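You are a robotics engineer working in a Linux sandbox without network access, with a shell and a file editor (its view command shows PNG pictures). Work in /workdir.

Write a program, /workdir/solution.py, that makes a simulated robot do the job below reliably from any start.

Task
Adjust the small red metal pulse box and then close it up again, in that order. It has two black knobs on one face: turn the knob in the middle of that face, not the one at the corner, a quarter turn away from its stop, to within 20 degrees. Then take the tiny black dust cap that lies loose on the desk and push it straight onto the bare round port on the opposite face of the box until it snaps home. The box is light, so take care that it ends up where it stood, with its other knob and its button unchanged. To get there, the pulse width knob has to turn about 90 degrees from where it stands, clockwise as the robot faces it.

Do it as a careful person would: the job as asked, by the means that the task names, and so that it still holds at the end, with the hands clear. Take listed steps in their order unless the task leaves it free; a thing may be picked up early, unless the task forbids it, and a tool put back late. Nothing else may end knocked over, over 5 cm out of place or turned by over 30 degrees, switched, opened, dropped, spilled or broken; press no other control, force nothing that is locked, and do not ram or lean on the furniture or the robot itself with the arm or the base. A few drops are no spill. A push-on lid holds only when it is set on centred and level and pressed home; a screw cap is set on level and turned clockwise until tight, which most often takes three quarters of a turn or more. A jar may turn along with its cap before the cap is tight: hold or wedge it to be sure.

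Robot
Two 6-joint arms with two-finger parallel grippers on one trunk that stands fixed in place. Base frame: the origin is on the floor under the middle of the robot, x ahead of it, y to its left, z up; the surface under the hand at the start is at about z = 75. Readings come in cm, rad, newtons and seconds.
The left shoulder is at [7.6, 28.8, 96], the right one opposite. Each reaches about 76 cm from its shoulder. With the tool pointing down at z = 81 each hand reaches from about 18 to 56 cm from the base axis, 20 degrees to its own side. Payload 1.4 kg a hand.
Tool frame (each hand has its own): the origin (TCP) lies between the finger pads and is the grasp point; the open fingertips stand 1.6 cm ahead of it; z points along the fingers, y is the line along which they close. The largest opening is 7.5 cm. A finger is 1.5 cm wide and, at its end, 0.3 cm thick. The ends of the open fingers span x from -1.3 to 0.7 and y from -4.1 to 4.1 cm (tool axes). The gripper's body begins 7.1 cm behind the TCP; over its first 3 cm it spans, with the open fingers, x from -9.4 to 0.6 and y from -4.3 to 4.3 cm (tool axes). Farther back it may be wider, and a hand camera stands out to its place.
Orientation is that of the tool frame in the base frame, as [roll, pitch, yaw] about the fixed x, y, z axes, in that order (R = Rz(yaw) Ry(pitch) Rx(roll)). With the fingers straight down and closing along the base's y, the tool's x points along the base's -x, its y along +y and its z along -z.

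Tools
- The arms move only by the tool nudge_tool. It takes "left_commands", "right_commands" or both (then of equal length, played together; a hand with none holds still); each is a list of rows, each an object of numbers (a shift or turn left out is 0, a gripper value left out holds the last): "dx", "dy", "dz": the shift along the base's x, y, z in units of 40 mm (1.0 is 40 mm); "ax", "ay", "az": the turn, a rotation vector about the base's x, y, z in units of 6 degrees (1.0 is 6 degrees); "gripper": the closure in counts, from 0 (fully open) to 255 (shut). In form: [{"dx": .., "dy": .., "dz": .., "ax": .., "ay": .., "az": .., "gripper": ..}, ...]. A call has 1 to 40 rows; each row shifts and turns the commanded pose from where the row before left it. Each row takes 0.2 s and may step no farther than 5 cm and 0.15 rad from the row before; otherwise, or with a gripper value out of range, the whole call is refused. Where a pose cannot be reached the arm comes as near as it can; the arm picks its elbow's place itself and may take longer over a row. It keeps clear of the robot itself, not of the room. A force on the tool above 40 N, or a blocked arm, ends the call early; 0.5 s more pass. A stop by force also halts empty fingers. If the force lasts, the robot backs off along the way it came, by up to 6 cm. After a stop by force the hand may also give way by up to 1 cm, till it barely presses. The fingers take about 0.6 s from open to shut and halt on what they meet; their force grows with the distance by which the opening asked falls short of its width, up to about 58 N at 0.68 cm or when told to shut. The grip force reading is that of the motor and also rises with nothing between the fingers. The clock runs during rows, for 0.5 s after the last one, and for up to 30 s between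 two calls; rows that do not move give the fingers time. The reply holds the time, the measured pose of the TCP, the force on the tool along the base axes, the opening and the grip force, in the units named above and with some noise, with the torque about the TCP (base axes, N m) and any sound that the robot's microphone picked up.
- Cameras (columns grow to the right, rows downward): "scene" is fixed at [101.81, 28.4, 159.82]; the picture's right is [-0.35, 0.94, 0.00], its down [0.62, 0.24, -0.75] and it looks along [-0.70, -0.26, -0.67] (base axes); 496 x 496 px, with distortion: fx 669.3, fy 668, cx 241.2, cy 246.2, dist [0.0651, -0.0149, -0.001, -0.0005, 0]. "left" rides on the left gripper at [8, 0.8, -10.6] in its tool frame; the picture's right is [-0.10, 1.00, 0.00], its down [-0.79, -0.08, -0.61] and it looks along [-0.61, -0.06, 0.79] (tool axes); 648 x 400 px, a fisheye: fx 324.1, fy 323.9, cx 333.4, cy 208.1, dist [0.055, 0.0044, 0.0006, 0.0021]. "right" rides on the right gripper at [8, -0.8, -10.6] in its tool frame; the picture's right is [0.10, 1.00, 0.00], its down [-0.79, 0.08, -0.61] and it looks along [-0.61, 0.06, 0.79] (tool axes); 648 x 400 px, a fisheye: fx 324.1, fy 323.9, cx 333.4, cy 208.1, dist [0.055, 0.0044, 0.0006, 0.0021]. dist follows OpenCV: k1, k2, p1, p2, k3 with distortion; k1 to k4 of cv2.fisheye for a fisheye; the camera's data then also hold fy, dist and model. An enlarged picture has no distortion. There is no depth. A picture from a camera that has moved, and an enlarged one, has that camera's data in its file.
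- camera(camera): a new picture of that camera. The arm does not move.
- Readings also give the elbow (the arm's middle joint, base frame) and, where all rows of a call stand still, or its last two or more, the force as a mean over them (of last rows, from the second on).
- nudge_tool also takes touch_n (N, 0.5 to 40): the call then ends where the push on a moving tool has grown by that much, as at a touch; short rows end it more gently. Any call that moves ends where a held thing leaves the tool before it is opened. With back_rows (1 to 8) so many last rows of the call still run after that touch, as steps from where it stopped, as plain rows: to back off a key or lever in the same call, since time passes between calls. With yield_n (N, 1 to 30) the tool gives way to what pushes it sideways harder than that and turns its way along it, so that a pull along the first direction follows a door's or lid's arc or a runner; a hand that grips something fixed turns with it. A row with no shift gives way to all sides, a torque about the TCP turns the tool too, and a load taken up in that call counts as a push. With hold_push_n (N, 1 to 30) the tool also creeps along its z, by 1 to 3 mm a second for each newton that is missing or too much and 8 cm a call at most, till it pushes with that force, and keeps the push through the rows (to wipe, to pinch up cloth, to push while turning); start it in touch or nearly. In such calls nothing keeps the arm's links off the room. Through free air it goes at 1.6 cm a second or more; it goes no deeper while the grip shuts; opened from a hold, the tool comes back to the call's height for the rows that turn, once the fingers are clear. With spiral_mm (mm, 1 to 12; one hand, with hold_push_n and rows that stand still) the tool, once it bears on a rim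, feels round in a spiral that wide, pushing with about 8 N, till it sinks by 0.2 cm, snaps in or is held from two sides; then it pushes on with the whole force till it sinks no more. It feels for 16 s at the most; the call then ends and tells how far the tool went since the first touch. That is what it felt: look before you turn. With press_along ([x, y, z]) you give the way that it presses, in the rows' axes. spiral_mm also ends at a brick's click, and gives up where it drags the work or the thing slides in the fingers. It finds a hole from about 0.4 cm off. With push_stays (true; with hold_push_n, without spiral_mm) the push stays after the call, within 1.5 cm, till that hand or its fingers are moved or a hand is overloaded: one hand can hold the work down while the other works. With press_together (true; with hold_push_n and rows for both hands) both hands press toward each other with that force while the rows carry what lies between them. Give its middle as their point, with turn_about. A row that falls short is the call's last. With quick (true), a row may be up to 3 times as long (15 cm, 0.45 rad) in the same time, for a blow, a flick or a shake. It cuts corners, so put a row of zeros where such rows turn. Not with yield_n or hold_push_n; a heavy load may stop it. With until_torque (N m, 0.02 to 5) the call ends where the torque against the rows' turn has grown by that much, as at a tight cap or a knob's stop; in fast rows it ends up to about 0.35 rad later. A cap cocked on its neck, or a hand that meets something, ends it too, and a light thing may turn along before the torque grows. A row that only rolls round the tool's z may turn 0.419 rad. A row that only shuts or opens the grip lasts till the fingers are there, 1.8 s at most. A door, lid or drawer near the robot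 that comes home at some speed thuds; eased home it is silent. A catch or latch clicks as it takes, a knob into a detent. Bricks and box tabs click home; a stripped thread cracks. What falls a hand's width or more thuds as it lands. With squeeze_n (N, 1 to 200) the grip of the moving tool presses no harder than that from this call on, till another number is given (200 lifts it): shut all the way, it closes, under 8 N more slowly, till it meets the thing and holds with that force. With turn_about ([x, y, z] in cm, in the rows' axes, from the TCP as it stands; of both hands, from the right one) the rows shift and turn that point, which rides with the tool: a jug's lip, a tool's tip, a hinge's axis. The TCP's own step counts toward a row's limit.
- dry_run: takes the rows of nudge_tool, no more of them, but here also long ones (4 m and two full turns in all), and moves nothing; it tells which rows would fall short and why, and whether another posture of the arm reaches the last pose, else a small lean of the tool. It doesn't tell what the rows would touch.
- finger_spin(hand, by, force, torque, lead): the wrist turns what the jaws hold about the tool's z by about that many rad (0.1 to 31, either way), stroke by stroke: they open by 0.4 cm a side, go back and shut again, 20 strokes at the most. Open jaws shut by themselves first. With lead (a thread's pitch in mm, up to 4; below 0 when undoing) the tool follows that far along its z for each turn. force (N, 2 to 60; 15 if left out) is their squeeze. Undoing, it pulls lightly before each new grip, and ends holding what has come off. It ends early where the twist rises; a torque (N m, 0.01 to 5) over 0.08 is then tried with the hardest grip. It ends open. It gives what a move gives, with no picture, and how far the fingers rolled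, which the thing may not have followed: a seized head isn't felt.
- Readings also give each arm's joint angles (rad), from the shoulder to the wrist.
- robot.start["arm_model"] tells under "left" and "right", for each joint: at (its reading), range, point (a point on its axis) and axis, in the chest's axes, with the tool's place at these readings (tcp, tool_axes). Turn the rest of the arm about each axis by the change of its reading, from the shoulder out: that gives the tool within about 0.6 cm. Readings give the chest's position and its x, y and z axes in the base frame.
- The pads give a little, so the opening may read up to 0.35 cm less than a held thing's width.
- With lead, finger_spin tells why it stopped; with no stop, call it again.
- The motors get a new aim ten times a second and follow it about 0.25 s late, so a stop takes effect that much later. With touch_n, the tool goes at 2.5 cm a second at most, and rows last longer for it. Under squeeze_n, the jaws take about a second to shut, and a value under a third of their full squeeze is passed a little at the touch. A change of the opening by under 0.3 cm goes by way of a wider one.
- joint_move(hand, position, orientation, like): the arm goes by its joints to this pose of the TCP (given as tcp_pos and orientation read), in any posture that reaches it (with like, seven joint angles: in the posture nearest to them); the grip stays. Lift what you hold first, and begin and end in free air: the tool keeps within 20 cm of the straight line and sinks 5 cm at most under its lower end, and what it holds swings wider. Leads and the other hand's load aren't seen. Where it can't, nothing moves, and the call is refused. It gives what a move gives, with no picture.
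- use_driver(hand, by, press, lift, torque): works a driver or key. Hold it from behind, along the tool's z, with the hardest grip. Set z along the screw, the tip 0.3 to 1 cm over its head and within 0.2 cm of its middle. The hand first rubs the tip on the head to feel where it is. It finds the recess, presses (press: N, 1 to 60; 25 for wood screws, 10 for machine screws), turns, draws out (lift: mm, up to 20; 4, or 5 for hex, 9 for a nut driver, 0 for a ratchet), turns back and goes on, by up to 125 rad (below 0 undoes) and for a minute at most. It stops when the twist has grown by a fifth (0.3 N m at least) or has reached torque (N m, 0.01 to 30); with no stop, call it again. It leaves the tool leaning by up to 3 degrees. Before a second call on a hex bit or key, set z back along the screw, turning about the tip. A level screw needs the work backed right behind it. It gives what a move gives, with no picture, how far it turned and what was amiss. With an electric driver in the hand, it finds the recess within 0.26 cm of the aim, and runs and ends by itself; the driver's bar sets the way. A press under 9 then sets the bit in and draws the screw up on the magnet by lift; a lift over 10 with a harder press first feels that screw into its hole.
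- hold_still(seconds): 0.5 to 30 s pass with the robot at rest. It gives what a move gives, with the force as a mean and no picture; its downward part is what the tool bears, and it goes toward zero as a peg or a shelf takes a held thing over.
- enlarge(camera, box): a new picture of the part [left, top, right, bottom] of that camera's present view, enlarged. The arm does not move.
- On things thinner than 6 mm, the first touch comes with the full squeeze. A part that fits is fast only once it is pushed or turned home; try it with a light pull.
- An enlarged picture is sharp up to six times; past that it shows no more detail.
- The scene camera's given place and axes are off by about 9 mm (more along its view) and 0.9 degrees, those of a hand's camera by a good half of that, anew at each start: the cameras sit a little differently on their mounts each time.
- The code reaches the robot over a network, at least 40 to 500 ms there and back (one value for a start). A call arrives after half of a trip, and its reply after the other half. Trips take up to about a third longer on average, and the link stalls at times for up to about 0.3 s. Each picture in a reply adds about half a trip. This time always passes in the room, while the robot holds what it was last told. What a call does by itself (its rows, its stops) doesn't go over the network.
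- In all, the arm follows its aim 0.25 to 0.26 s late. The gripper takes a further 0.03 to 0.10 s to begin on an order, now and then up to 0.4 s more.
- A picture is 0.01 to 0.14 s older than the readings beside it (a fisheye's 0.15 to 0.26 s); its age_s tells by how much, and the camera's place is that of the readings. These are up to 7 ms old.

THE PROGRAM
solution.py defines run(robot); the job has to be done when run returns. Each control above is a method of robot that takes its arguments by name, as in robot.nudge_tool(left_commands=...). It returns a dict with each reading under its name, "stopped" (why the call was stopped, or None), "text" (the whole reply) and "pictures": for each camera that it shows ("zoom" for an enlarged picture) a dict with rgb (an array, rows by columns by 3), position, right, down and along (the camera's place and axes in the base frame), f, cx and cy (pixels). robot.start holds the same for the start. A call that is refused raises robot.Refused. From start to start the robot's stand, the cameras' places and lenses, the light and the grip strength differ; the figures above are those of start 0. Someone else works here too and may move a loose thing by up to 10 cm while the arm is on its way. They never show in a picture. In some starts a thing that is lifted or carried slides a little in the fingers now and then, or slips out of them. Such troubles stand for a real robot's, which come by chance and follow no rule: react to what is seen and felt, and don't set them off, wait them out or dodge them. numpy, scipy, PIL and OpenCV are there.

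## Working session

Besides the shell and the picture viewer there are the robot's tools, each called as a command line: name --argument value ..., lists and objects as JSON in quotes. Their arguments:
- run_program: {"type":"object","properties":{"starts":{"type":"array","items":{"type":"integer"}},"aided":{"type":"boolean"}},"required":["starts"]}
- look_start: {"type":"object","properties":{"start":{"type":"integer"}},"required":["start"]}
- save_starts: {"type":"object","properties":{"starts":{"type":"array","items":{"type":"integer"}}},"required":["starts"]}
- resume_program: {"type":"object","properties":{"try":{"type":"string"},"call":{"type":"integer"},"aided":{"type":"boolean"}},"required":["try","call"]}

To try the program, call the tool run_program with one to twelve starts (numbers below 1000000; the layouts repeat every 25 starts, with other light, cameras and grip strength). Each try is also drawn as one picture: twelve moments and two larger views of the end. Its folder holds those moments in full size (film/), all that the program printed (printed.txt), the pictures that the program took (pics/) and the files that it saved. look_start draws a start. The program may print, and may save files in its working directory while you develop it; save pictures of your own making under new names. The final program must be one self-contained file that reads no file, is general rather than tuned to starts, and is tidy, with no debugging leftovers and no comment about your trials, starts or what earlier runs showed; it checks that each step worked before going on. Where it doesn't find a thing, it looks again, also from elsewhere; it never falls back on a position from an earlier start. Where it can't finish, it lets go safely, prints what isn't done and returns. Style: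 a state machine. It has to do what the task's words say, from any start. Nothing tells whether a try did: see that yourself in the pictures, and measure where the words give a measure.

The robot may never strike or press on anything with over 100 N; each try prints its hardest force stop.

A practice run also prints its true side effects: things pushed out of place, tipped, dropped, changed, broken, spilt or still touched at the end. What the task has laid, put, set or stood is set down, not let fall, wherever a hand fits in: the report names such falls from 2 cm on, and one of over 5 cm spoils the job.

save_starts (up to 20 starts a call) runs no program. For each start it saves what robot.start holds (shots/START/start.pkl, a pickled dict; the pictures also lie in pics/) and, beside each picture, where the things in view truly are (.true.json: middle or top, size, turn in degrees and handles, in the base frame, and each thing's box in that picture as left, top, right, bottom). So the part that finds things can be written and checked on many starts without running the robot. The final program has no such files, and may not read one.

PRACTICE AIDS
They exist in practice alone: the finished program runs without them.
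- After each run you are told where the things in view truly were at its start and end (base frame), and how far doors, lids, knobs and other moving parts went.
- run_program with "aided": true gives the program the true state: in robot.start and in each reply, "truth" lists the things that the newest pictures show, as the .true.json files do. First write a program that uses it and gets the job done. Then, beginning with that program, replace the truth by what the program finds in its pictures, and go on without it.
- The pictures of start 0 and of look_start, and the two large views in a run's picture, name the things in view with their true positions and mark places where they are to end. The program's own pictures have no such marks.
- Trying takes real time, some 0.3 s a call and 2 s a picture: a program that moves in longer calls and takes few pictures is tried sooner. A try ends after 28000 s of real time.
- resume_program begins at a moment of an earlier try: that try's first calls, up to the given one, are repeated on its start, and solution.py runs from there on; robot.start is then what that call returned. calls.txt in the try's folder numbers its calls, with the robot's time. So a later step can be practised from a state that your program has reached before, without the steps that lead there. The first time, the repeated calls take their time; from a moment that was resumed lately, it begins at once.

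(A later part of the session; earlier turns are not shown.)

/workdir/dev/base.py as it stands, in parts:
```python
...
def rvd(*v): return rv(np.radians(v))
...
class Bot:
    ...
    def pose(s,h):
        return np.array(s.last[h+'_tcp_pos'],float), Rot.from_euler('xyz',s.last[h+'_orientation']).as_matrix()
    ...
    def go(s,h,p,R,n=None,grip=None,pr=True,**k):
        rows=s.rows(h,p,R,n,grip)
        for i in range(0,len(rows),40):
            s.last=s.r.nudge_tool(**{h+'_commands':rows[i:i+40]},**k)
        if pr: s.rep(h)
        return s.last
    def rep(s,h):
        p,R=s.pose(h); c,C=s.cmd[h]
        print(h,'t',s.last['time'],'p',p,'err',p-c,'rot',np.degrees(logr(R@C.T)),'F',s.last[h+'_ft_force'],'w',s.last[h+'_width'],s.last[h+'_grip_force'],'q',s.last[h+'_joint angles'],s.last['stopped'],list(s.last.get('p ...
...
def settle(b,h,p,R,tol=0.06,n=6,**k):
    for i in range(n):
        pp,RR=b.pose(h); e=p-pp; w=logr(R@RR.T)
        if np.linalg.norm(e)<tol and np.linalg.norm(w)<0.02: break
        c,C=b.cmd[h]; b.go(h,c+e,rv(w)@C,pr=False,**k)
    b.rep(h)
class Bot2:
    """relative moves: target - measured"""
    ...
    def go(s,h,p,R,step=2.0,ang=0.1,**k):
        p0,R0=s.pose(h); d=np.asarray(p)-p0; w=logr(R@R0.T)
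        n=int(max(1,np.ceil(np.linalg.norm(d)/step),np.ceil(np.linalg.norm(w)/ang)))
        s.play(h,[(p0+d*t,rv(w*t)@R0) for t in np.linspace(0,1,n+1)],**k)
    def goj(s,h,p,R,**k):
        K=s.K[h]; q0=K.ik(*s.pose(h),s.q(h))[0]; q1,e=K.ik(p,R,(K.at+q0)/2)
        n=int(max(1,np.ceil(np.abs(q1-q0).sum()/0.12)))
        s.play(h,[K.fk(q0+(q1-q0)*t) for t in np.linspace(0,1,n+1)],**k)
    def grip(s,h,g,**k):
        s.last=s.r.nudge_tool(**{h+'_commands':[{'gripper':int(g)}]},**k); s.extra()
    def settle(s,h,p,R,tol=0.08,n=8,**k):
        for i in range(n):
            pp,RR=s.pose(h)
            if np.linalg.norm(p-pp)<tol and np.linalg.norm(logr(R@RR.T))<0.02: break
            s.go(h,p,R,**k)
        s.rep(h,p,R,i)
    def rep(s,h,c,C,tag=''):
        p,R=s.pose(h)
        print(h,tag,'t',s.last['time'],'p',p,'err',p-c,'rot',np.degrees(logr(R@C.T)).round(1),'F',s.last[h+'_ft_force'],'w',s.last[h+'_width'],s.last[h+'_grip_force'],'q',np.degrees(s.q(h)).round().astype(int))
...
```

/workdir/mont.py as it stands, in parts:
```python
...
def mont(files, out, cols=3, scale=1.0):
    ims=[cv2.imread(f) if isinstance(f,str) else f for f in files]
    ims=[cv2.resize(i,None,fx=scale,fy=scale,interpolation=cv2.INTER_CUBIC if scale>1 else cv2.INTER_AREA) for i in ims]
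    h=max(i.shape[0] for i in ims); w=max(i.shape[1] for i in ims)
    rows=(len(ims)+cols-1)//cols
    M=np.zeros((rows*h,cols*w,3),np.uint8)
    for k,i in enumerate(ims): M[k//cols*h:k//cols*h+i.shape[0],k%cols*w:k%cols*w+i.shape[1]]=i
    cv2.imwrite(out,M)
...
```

View /workdir/v/a.png

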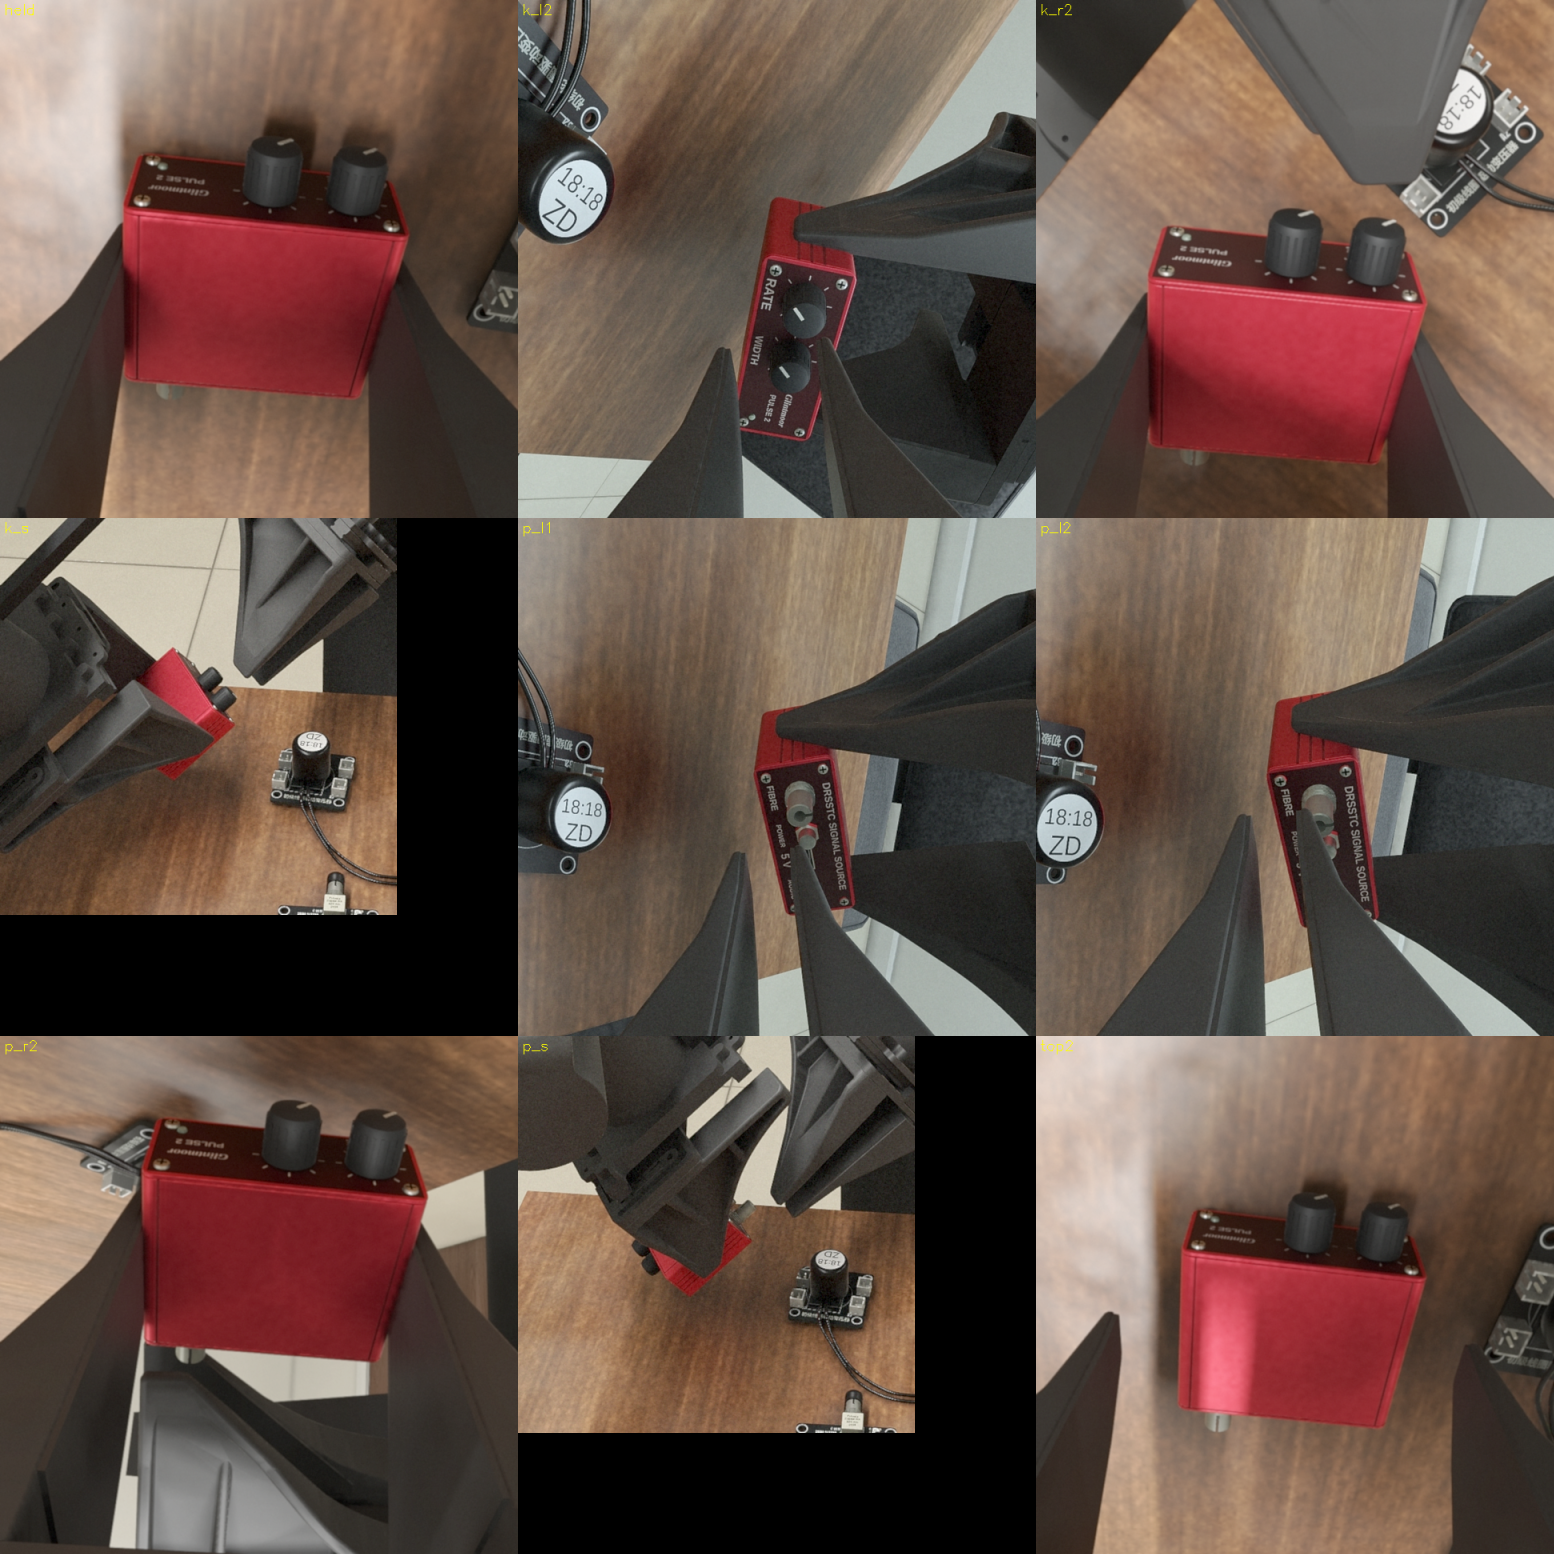

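```bash
cd /workdir
cat > dev/vis.py <<'E'
import numpy as np, cv2
from scipy.spatial.transform import Rotation
from scipy.ndimage import map_coordinates, gaussian_filter1d

def turn(v): return Rotation.from_rotvec(np.asarray(v,float)).as_matrix()
def turn_of(R): return Rotation.from_matrix(R).as_rotvec()
class Pose:
    def __init__(s,p=(0,0,0),R=np.eye(3)): s.p=np.array(p,float); s.R=np.array(R,float)
    def __matmul__(s,o): return Pose(s(o.p),s.R@o.R)
    def __call__(s,P): return np.asarray(P,float)@s.R.T+s.p
    def inv(s): return Pose(-s.R.T@s.p,s.R.T)
    def __repr__(s): return f'<{s.p.round(3)} {np.degrees(turn_of(s.R)).round(1)}>'
def step(x): return Pose(x[:3],turn(x[3:6]))
class View:
    def __init__(s,pic,cam):
        s.rgb=pic['rgb'].astype(np.float32); s.cam=cam; s.f=pic['f']; s.c=np.array([pic['cx'],pic['cy']])
    def project(s,P):
        c=s.cam.inv()(P); return c[...,:2]/c[...,2:]*s.f+s.c
def cam_pose(pic): return Pose(pic['position'],Rotation.from_matrix(np.c_[pic['right'],pic['down'],pic['along']]).as_matrix())
def tool_pose(rep,h): return Pose(rep[h+'_tcp_pos'],Rotation.from_euler('xyz',rep[h+'_orientation']).as_matrix())
def rounded(x,w,h,r):
    a=np.linspace(0,np.pi/2,5); q=np.c_[w/2-r+r*np.cos(a),h/2-r+r*np.sin(a)]
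    q=np.concatenate([q*s for s in((1,1),(-1,1),(-1,-1),(1,-1))])
    return np.c_[np.full(len(q),x),q]
def ring(x,y,z,r,n=24):
    a=np.linspace(0,2*np.pi,n,endpoint=False); return np.c_[np.full(n,x),y+r*np.cos(a),z+r*np.sin(a)]
def outline(view,pose,pts,gap=5):
    uv=view.project(pose(pts)); k=cv2.convexHull(uv.astype(np.float32),returnPoints=False)[:,0]; k=np.r_[k,k[0]]
    d=np.diff(uv[k],axis=0); l=np.linalg.norm(d,axis=1)+1e-9; s=np.r_[0,np.cumsum(l)]
    t=np.arange(gap/2,s[-1],gap); i=np.searchsorted(s,t)-1; a=((t-s[i])/l[i])[:,None]
    return pts[k[i]]*(1-a)+pts[k[i+1]]*a, np.c_[d[i,1],-d[i,0]]/l[i,None]
def inside(uv,poly,margin):
    h=cv2.convexHull(poly.astype(np.float32))
    return np.array([cv2.pointPolygonTest(h,(float(u),float(v)),True)>-margin for u,v in uv],bool)
def edges(img,uv,n,reach):
    """offset along n of the steepest fall, and its steepness"""
    t=np.arange(-reach-3,reach+3.01,0.5); P=uv[:,None]+n[:,None]*t[None,:,None]
    prof=map_coordinates(img,[P[...,1],P[...,0]],order=1,mode='nearest')
    g=-gaussian_filter1d(prof,2,axis=1,order=1,mode='nearest')*2
    w=g*np.exp(-0.5*(t/reach)**2); w[:,:6]=w[:,-6:]=-1e9
    w[:,1:-1][(g[:,1:-1]<g[:,:-2])|(g[:,1:-1]<g[:,2:])]=-1e9
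    k=np.clip(w.argmax(1),1,len(t)-2); r=np.arange(len(k)); a,b,c=g[r,k-1],g[r,k],g[r,k+1]
    return t[k]+0.25*np.clip((a-c)/np.minimum(a-2*b+c,-1e-6),-1,1), np.where(w[r,k]>0,b,0)
def redness(rgb): return cv2.GaussianBlur(rgb[...,0]-2*rgb[...,1]+rgb[...,2],(0,0),0.8)
E
cat > an.py <<'E'
import sys,pickle; sys.path.insert(0,'dev')
from vis import *; from mont import mont
ims=[]
for n,(x0,y0) in (('k_l2',(250,200)),('p_l1',(250,200)),('held',(130,130))):
    pic=pickle.load(open(f'runs/007_start1/{n}.pkl','rb'))['rep']['pictures']['zoom']
    im=pic['rgb'][y0:y0+220,x0:x0+220]
    m=redness(pic['rgb'].astype('f4'))[y0:y0+220,x0:x0+220]
    ims+=[im[...,::-1].copy(),cv2.cvtColor(np.clip(m*1.5,0,255).astype('u1'),cv2.COLOR_GRAY2BGR)]
mont(ims[::2]+ims[1::2],'v/a.png',3,2.2)
E
python3 an.py
```

```text
(no output)
```

View /workdir/v/a.png

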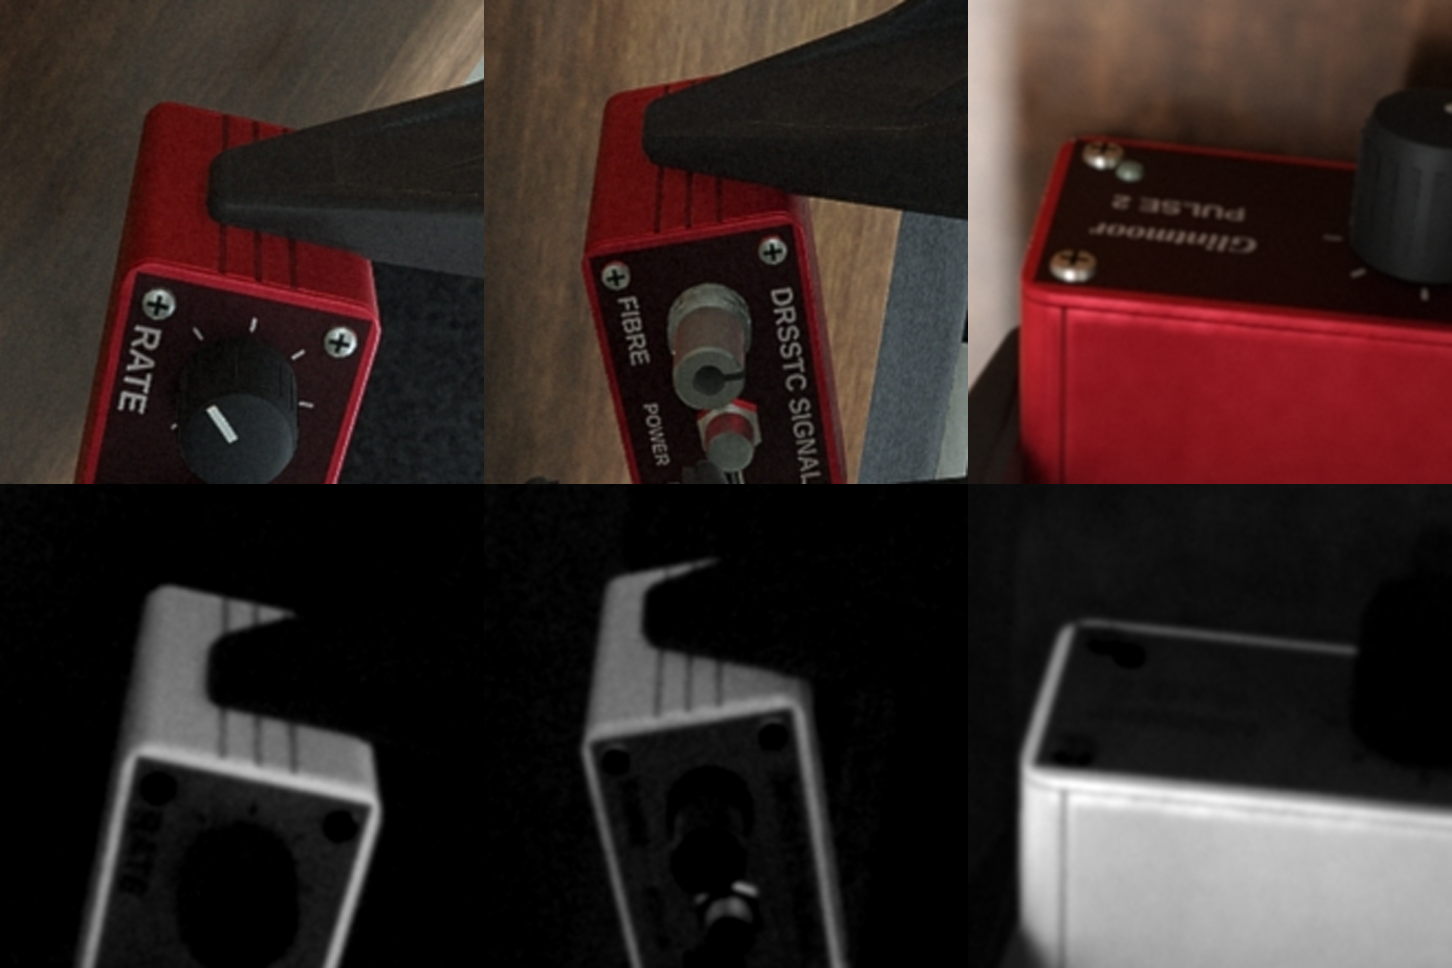

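```bash
cd /workdir; cat >> dev/vis.py <<'E'

def box_model(L=4.3,W=5.3,H=2.3,r=0.25,ch=0.03,pw=5.1,ph=2.1,pr=0.15):
    body=np.concatenate([rounded(s*(L/2-ch),W,H,r) for s in(-1,1)]+[rounded(s*L/2,W-2*ch,H-2*ch,r-ch) for s in(-1,1)])
    return body,{s:rounded(s*L/2,pw,ph,pr) for s in(-1,1)}
BODY,PANEL=box_model()
def rod(x0,x1,y,z,r): return np.r_[ring(x0,y,z,r),ring(x1,y,z,r)]
KNOBS=[rod(-2.15,-3.3,y,0.05,0.56) for y in(0.1,1.7)]
PORT=rod(2.15,3.5,-1.7,0.05,0.4); BUTTON=rod(2.15,2.9,-0.4,0.05,0.35)
def fill(view,P,scale=1.0,img=None,val=1):
    if img is None: img=np.zeros([int(n*scale) for n in view.rgb.shape[:2]],np.float32)
    uv=(view.project(P)+0.5)*scale-0.5
    cv2.fillConvexPoly(img,cv2.convexHull((np.clip(uv,-5e3,5e3)*16).astype(np.int32)),float(val),shift=4); return img
def facing(view,pose):
    x=pose.inv()(view.cam.p)[0]
    return [s for s in(-1,1) if s*x>3.2]
def box_edges(view,pose,red,reach,body=None,panel=None,hide=()):
    body=BODY if body is None else body; panel=PANEL if panel is None else panel
    P,N=outline(view,pose,body); part=np.zeros(len(P),int); sides=facing(view,pose)
    for s in sides:
        p,n=outline(view,pose,panel[s]); P,N,part=np.r_[P,p],np.r_[N,-n],np.r_[part,np.full(len(p),s)]
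    uv=view.project(pose(P)); h,w=red.shape
    ok=(uv>4).all(1)&(uv<[w-5,h-5]).all(1)
    for o in [pose(o) for o in (KNOBS if -1 in sides else [])+([PORT,BUTTON] if 1 in sides else [])]+list(hide):
        ok&=~inside(uv,view.project(o),3)
    P,N,uv,part=P[ok],N[ok],uv[ok],part[ok]
    d,g=edges(red,uv,N,reach)
    return P,N,uv+N*d[:,None],g,part
def solve(res,n,w,scale,prior=None,iters=3):
    x=np.zeros(n)
    for _ in range(iters):
        r=res(x); J=np.stack([(res(x+e*1e-4)-r)/1e-4 for e in np.eye(n)],1)
        k=w/(1+(r/scale)**2)**2
        A=J.T@(J*k[:,None])+np.diag(1e-6+(np.zeros(n) if prior is None else prior))
        x=x-np.linalg.solve(A,J.T@(k*r))
    return x,res(x)
def shift_box(view,pose,red,reach):
    s=0.25; obs=cv2.resize(np.clip((red-45)/25,-1,1),None,fx=s,fy=s,interpolation=cv2.INTER_AREA)
    m=fill(view,pose(BODY),s)[:obs.shape[0],:obs.shape[1]]; 
    for k in facing(view,pose): fill(view,pose(PANEL[k]),s,m,-0.3)
    m=m-1.0*((cv2.dilate((m!=0).astype('u1'),np.ones((7,7),'u1'))>0)&(m==0))
    dist=np.linalg.norm(pose.p-view.cam.p); k=int(reach/dist*view.f*s)+1
    sc=cv2.matchTemplate(cv2.copyMakeBorder(obs+1,k,k,k,k,cv2.BORDER_CONSTANT,value=0).astype('f4'),m.astype('f4'),cv2.TM_CCORR)
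    d=(np.array(cv2.minMaxLoc(sc)[3])-k)/s
    z=view.cam.inv()(pose.p)[2]
    return Pose(pose.p+view.cam.R@np.r_[d*z/view.f,0],pose.R)
def fit_box(view,pose,reach=2.0,hide=()):
    red=redness(view.rgb)
    if reach: pose=shift_box(view,pose,red,reach)
    for px in ((24,24,16,16,10,10,6,4,3,3) if reach else (8,5,3,3)):
        P,N,Q,g,_=box_edges(view,pose,red,px,hide=hide)
        w=np.clip(g/6-0.4,0,1)
        x,r=solve(lambda x:((view.project((pose@step(x))(P))-Q)*N).sum(1),6,w,px/2.5,np.array([1,1,1,30,30,30.])*px**2*0.3)
        pose=pose@step(x)
    return pose,float(np.mean(w*(np.abs(r)<1.2))),float(np.sqrt(np.average(np.minimum(r**2,1.5),weights=w+1e-9)))
def draw(view,pose,extra=(),s=1):
    im=(255*(view.rgb[...,::-1]/255)**0.7).astype('u1').copy()
    if s!=1: im=cv2.resize(im,None,fx=s,fy=s,interpolation=cv2.INTER_CUBIC)
    for P in ([pose(o) for o in [BODY,PORT]+KNOBS+[PANEL[k] for k in facing(view,pose)]] if pose else [])+list(extra):
        cv2.polylines(im,[cv2.convexHull((((view.project(P)+.5)*s-.5)*16).astype(np.int32))],True,(0,255,0),1,cv2.LINE_AA,4)
    return im
E
cat > an.py <<'E'
import sys,pickle,time; sys.path.insert(0,'dev')
from vis import *; from mont import mont
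np.set_printoptions(precision=3,suppress=True,linewidth=200)
DOWN=np.diag([-1.,1,-1]); D=[];ims=[]
G=Pose([-.3,0,1.1],DOWN)
for n in 'top top2 held k_r0 k_l1 k_l2 k_r2 p_l1 p_l2 p_r2'.split():
    d=pickle.load(open(f'runs/007_start1/{n}.pkl','rb')); pic=d['rep']['pictures']['zoom']
    v=View(pic,cam_pose(pic))
    g=Pose([38.5,-13.1,76.15]) if n.startswith('top') else tool_pose(d['last'],'right')@G.inv()
    t=time.time(); p,sc,rms=fit_box(v,g); print(n,g.inv()@p,round(sc,2),round(rms,2),round(time.time()-t,2), tool_pose(d['last'],'left' if '_l' in n else 'right').inv()@p)
    D.append((v,p)); ims.append(draw(v,p))
mont(ims[2:8],'v/a.png',3,0.8)
pickle.dump(D,open('/tmp/D.pkl','wb'))
E
python3 an.py
```

```text
top <[0.348 0.032 0.103] [-0.4 -0.3 -1.7]> 0.81 0.41 0.09 <[-0.638 -0.078  6.877] [ -2.8 179.7   0.4]>
top2 <[ 0.33  -0.042  0.117] [-0.3 -0.2 -1.8]> 0.84 0.48 0.09 <[-0.696 -0.036  3.151] [ -2.7 179.7   0.3]>
held <[ 0.276 -0.102  0.151] [-0.3 -0.3 -1.2]> 0.67 0.67 0.09 <[-0.576 -0.102  0.949] [ -1.9 179.6   0.5]>
k_r0 <[ 0.328 -0.056  0.16 ] [-0.4 -0.6 -1.4]> 0.81 0.57 0.1 <[-0.628 -0.056  0.94 ] [ -2.2 179.4   0.7]>
k_l1 <[-0.451 -0.57   0.84 ] [-4.3 -3.5  0.9]> 0.8 0.55 0.05 <[-0.835  0.315  8.478] [-58.2 -78.9 -55. ]>
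k_l2 <[-0.441 -0.677  0.799] [-4.4 -3.5  0.7]> 0.69 0.58 0.04 <[-0.974  0.108  5.792] [-58.  -79.2 -55.3]>
k_r2 <[ 0.364 -0.062  0.195] [-0.5 -0.7 -1.3]> 0.81 0.56 0.05 <[-0.664 -0.062  0.905] [ -2.1 179.2   0.8]>
p_l1 <[0.455 0.012 1.051] [4.  1.  1.2]> 0.76 0.5 0.04 <[-1.951  0.727  8.569] [-65.3  72.9  65.9]>
p_l2 <[0.471 0.117 1.047] [3.9 2.2 1.2]> 0.79 0.41 0.04 <[-1.947  1.052  6.112] [-66.7  73.8  65.2]>
p_r2 <[ 0.164 -0.048  0.18 ] [-0.3  0.  -1.2]> 0.71 0.59 0.05 <[-0.464 -0.048  0.92 ] [   1.9 -180.    -0.5]>
```

View /workdir/v/a.png

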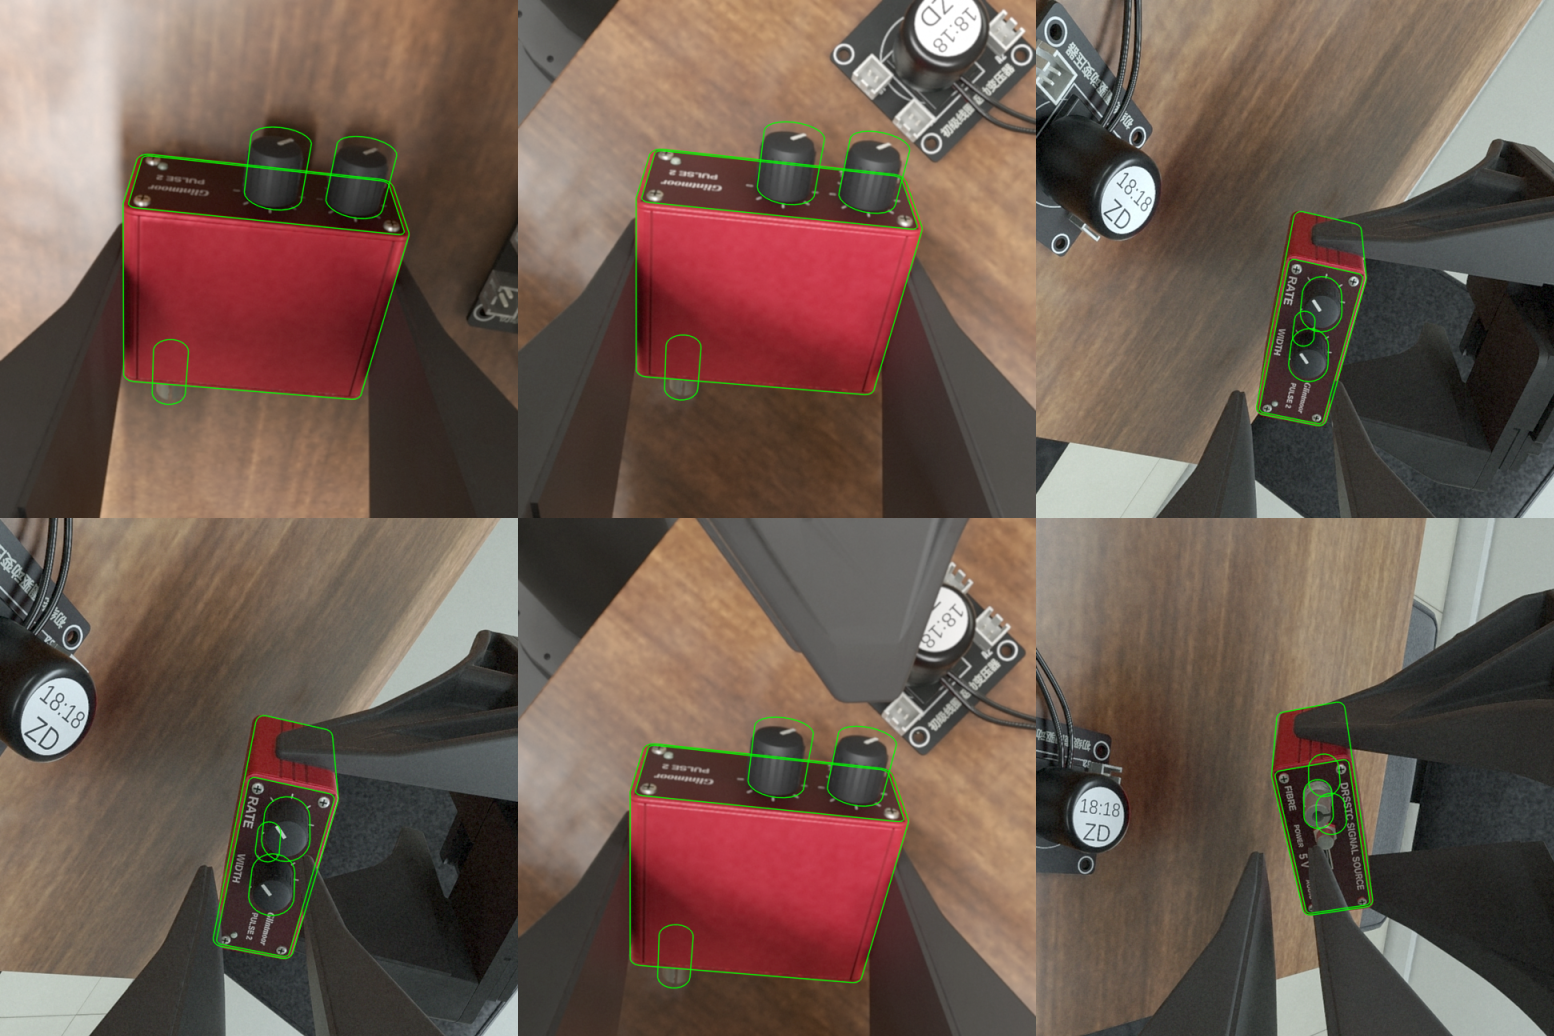

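```bash
cd /workdir; df -h . | tail -1; cat > dev/e6.py <<'E'
import builtins
def run(robot):
    global print
    out=open('out.txt','w')
    def print(*a): builtins.print(*a,file=out,flush=True)
    b=Bot2(robot); LOG=[]
    mount={h:tool_pose(robot.start,h).inv()@cam_pose(robot.start['pictures'][h]) for h in('left','right')}
    def look(h,P,half,tag):
        time.sleep(0.3)
        pic=dict(robot.start['pictures'][h]); m=mount[h]
        pic.update(position=m.p,right=m.R[:,0],down=m.R[:,1],along=m.R[:,2])
        u,v=project(pic,np.array(P,float))[0]; u=np.clip(u,half,648-half); v=np.clip(v,half,400-half)
        z=robot.enlarge(camera=h,box=[int(u-half),int(v-half),int(u+half),int(v+half)])
        LOG.append(dict(tag=tag,h=h,last={k:v for k,v in b.last.items() if k not in('pictures','truth')},truth=z.get('truth'),mount=(m.p,m.R)))
        pickle.dump(LOG,open('log.pkl','wb'))
        return View(z['pictures']['zoom'],m)
    tool=lambda h:tool_pose(b.last,h)
    T={t['name']:t for t in robot.start['truth']}
    box=np.array(T['red pulse box']['centre']); cap=box+[13.5,18.1,-.6]
    b.go('left',box+[3,26,9],DOWN)
    look('left',[0,0,1],110,'f_open')
    b.grip('left',190); look('left',[0,0,1],54,'f_190')
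    b.grip('left',224); look('left',[0,0,1],54,'f_224')
    b.grip('left',170)
    b.settle('left',cap+[0,0,8],DOWN,0.2); look('left',tool('left').inv()(cap),100,'cap8')
    b.settle('left',cap+[0,0,5],DOWN,0.2); look('left',tool('left').inv()(cap),54,'cap5')
    b.settle('left',cap+[0,0,3.3],DOWN,0.2); look('left',tool('left').inv()(cap),54,'cap3')
    b.go('left',cap+[0,0,9],DOWN)
    b.go('left',[32,20,93],DOWN)
    b.settle('right',box+[-.3,0,7],DOWN,0.2)
    v=look('right',[0,0,4],130,'top')
    bp,sc,_=fit_box(v,tool('right').inv()@Pose(box)); bp=tool('right')@bp; print(bp,sc)
    G=Pose([-.3,0,1.0],DOWN)
    g=bp@G
    b.settle('right',g.p+[0,0,1],g.R,0.2)
    b.settle('right',g.p,g.R,0.2,touch_n=8)
    look('right',[0,0,1],110,'pre')
    b.grip('right',255)
    v=look('right',[0,0,1],110,'held'); G=fit_box(v,G.inv())[0].inv()
    b.go('right',box+[-.3,0,5],DOWN)
    c=np.r_[box[:2],80.]
    def stage(B,L,offs,gr,tag):
        g=Pose(c,B)@G
        b.goj('right',g.p,g.R); b.settle('right',g.p,g.R,0.2)
        look('right',[0,0,1],110,tag+'r')
        bp=Pose(c,B); t=bp@Pose(offs[0]*[1.5,1,1],L)
        b.goj('left',t.p,t.R,grip=gr)
        for i,o in enumerate(offs):
            t=bp@Pose(o,L@rvd(0,0,[-22,22,-22,0][i] if tag=='k' else 0)); b.settle('left',t.p,t.R,0.15)
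            e=tool('left').inv()@bp
            v=look('left',e([-2 if tag=='k' else 2,0,0]),100,tag+'l%d'%i); e,sc,_=fit_box(v,e); print(tag,e.inv(),sc)
            if sc>0.5: bp=tool('left')@e
        look('right',[0,0,1],110,tag+'r2')
        t=bp@Pose(offs[0]*[1.5,1,1],L); b.go('left',t.p,t.R)
    stage(rvd(0,0,120-180)@rvd(0,35,0)@rvd(-8,0,0),np.array([[0,1,0],[0,0,1],[1,0,0.]]).T,np.array([[-9,0,0],[-7.,0,0],[-6,0,0]]),190,'k')
    b.goj('right',c+[0,0,2],DOWN)
    stage(rvd(0,0,120)@rvd(0,-35,0),np.array([[0,-1,0],[0,0,1],[-1,0,0.]]).T,np.array([[9,-1.7,0],[7,-1.7,0],[6.2,-1.7,0]]),224,'p')
    b.goj('right',c+[0,0,1],DOWN)
    b.settle('right',box+[-.3,0,2],DOWN,0.2)
    b.go('right',box+[-.3,0,0],DOWN,touch_n=5); b.rep('right',box,DOWN)
    b.grip('right',0)
    b.go('right',box+[-.3,0,9],DOWN)
E
cat dev/base.py dev/vis.py dev/e6.py > solution.py
```

```text
/dev/vda        252G  1.6G   80G   2% /
```

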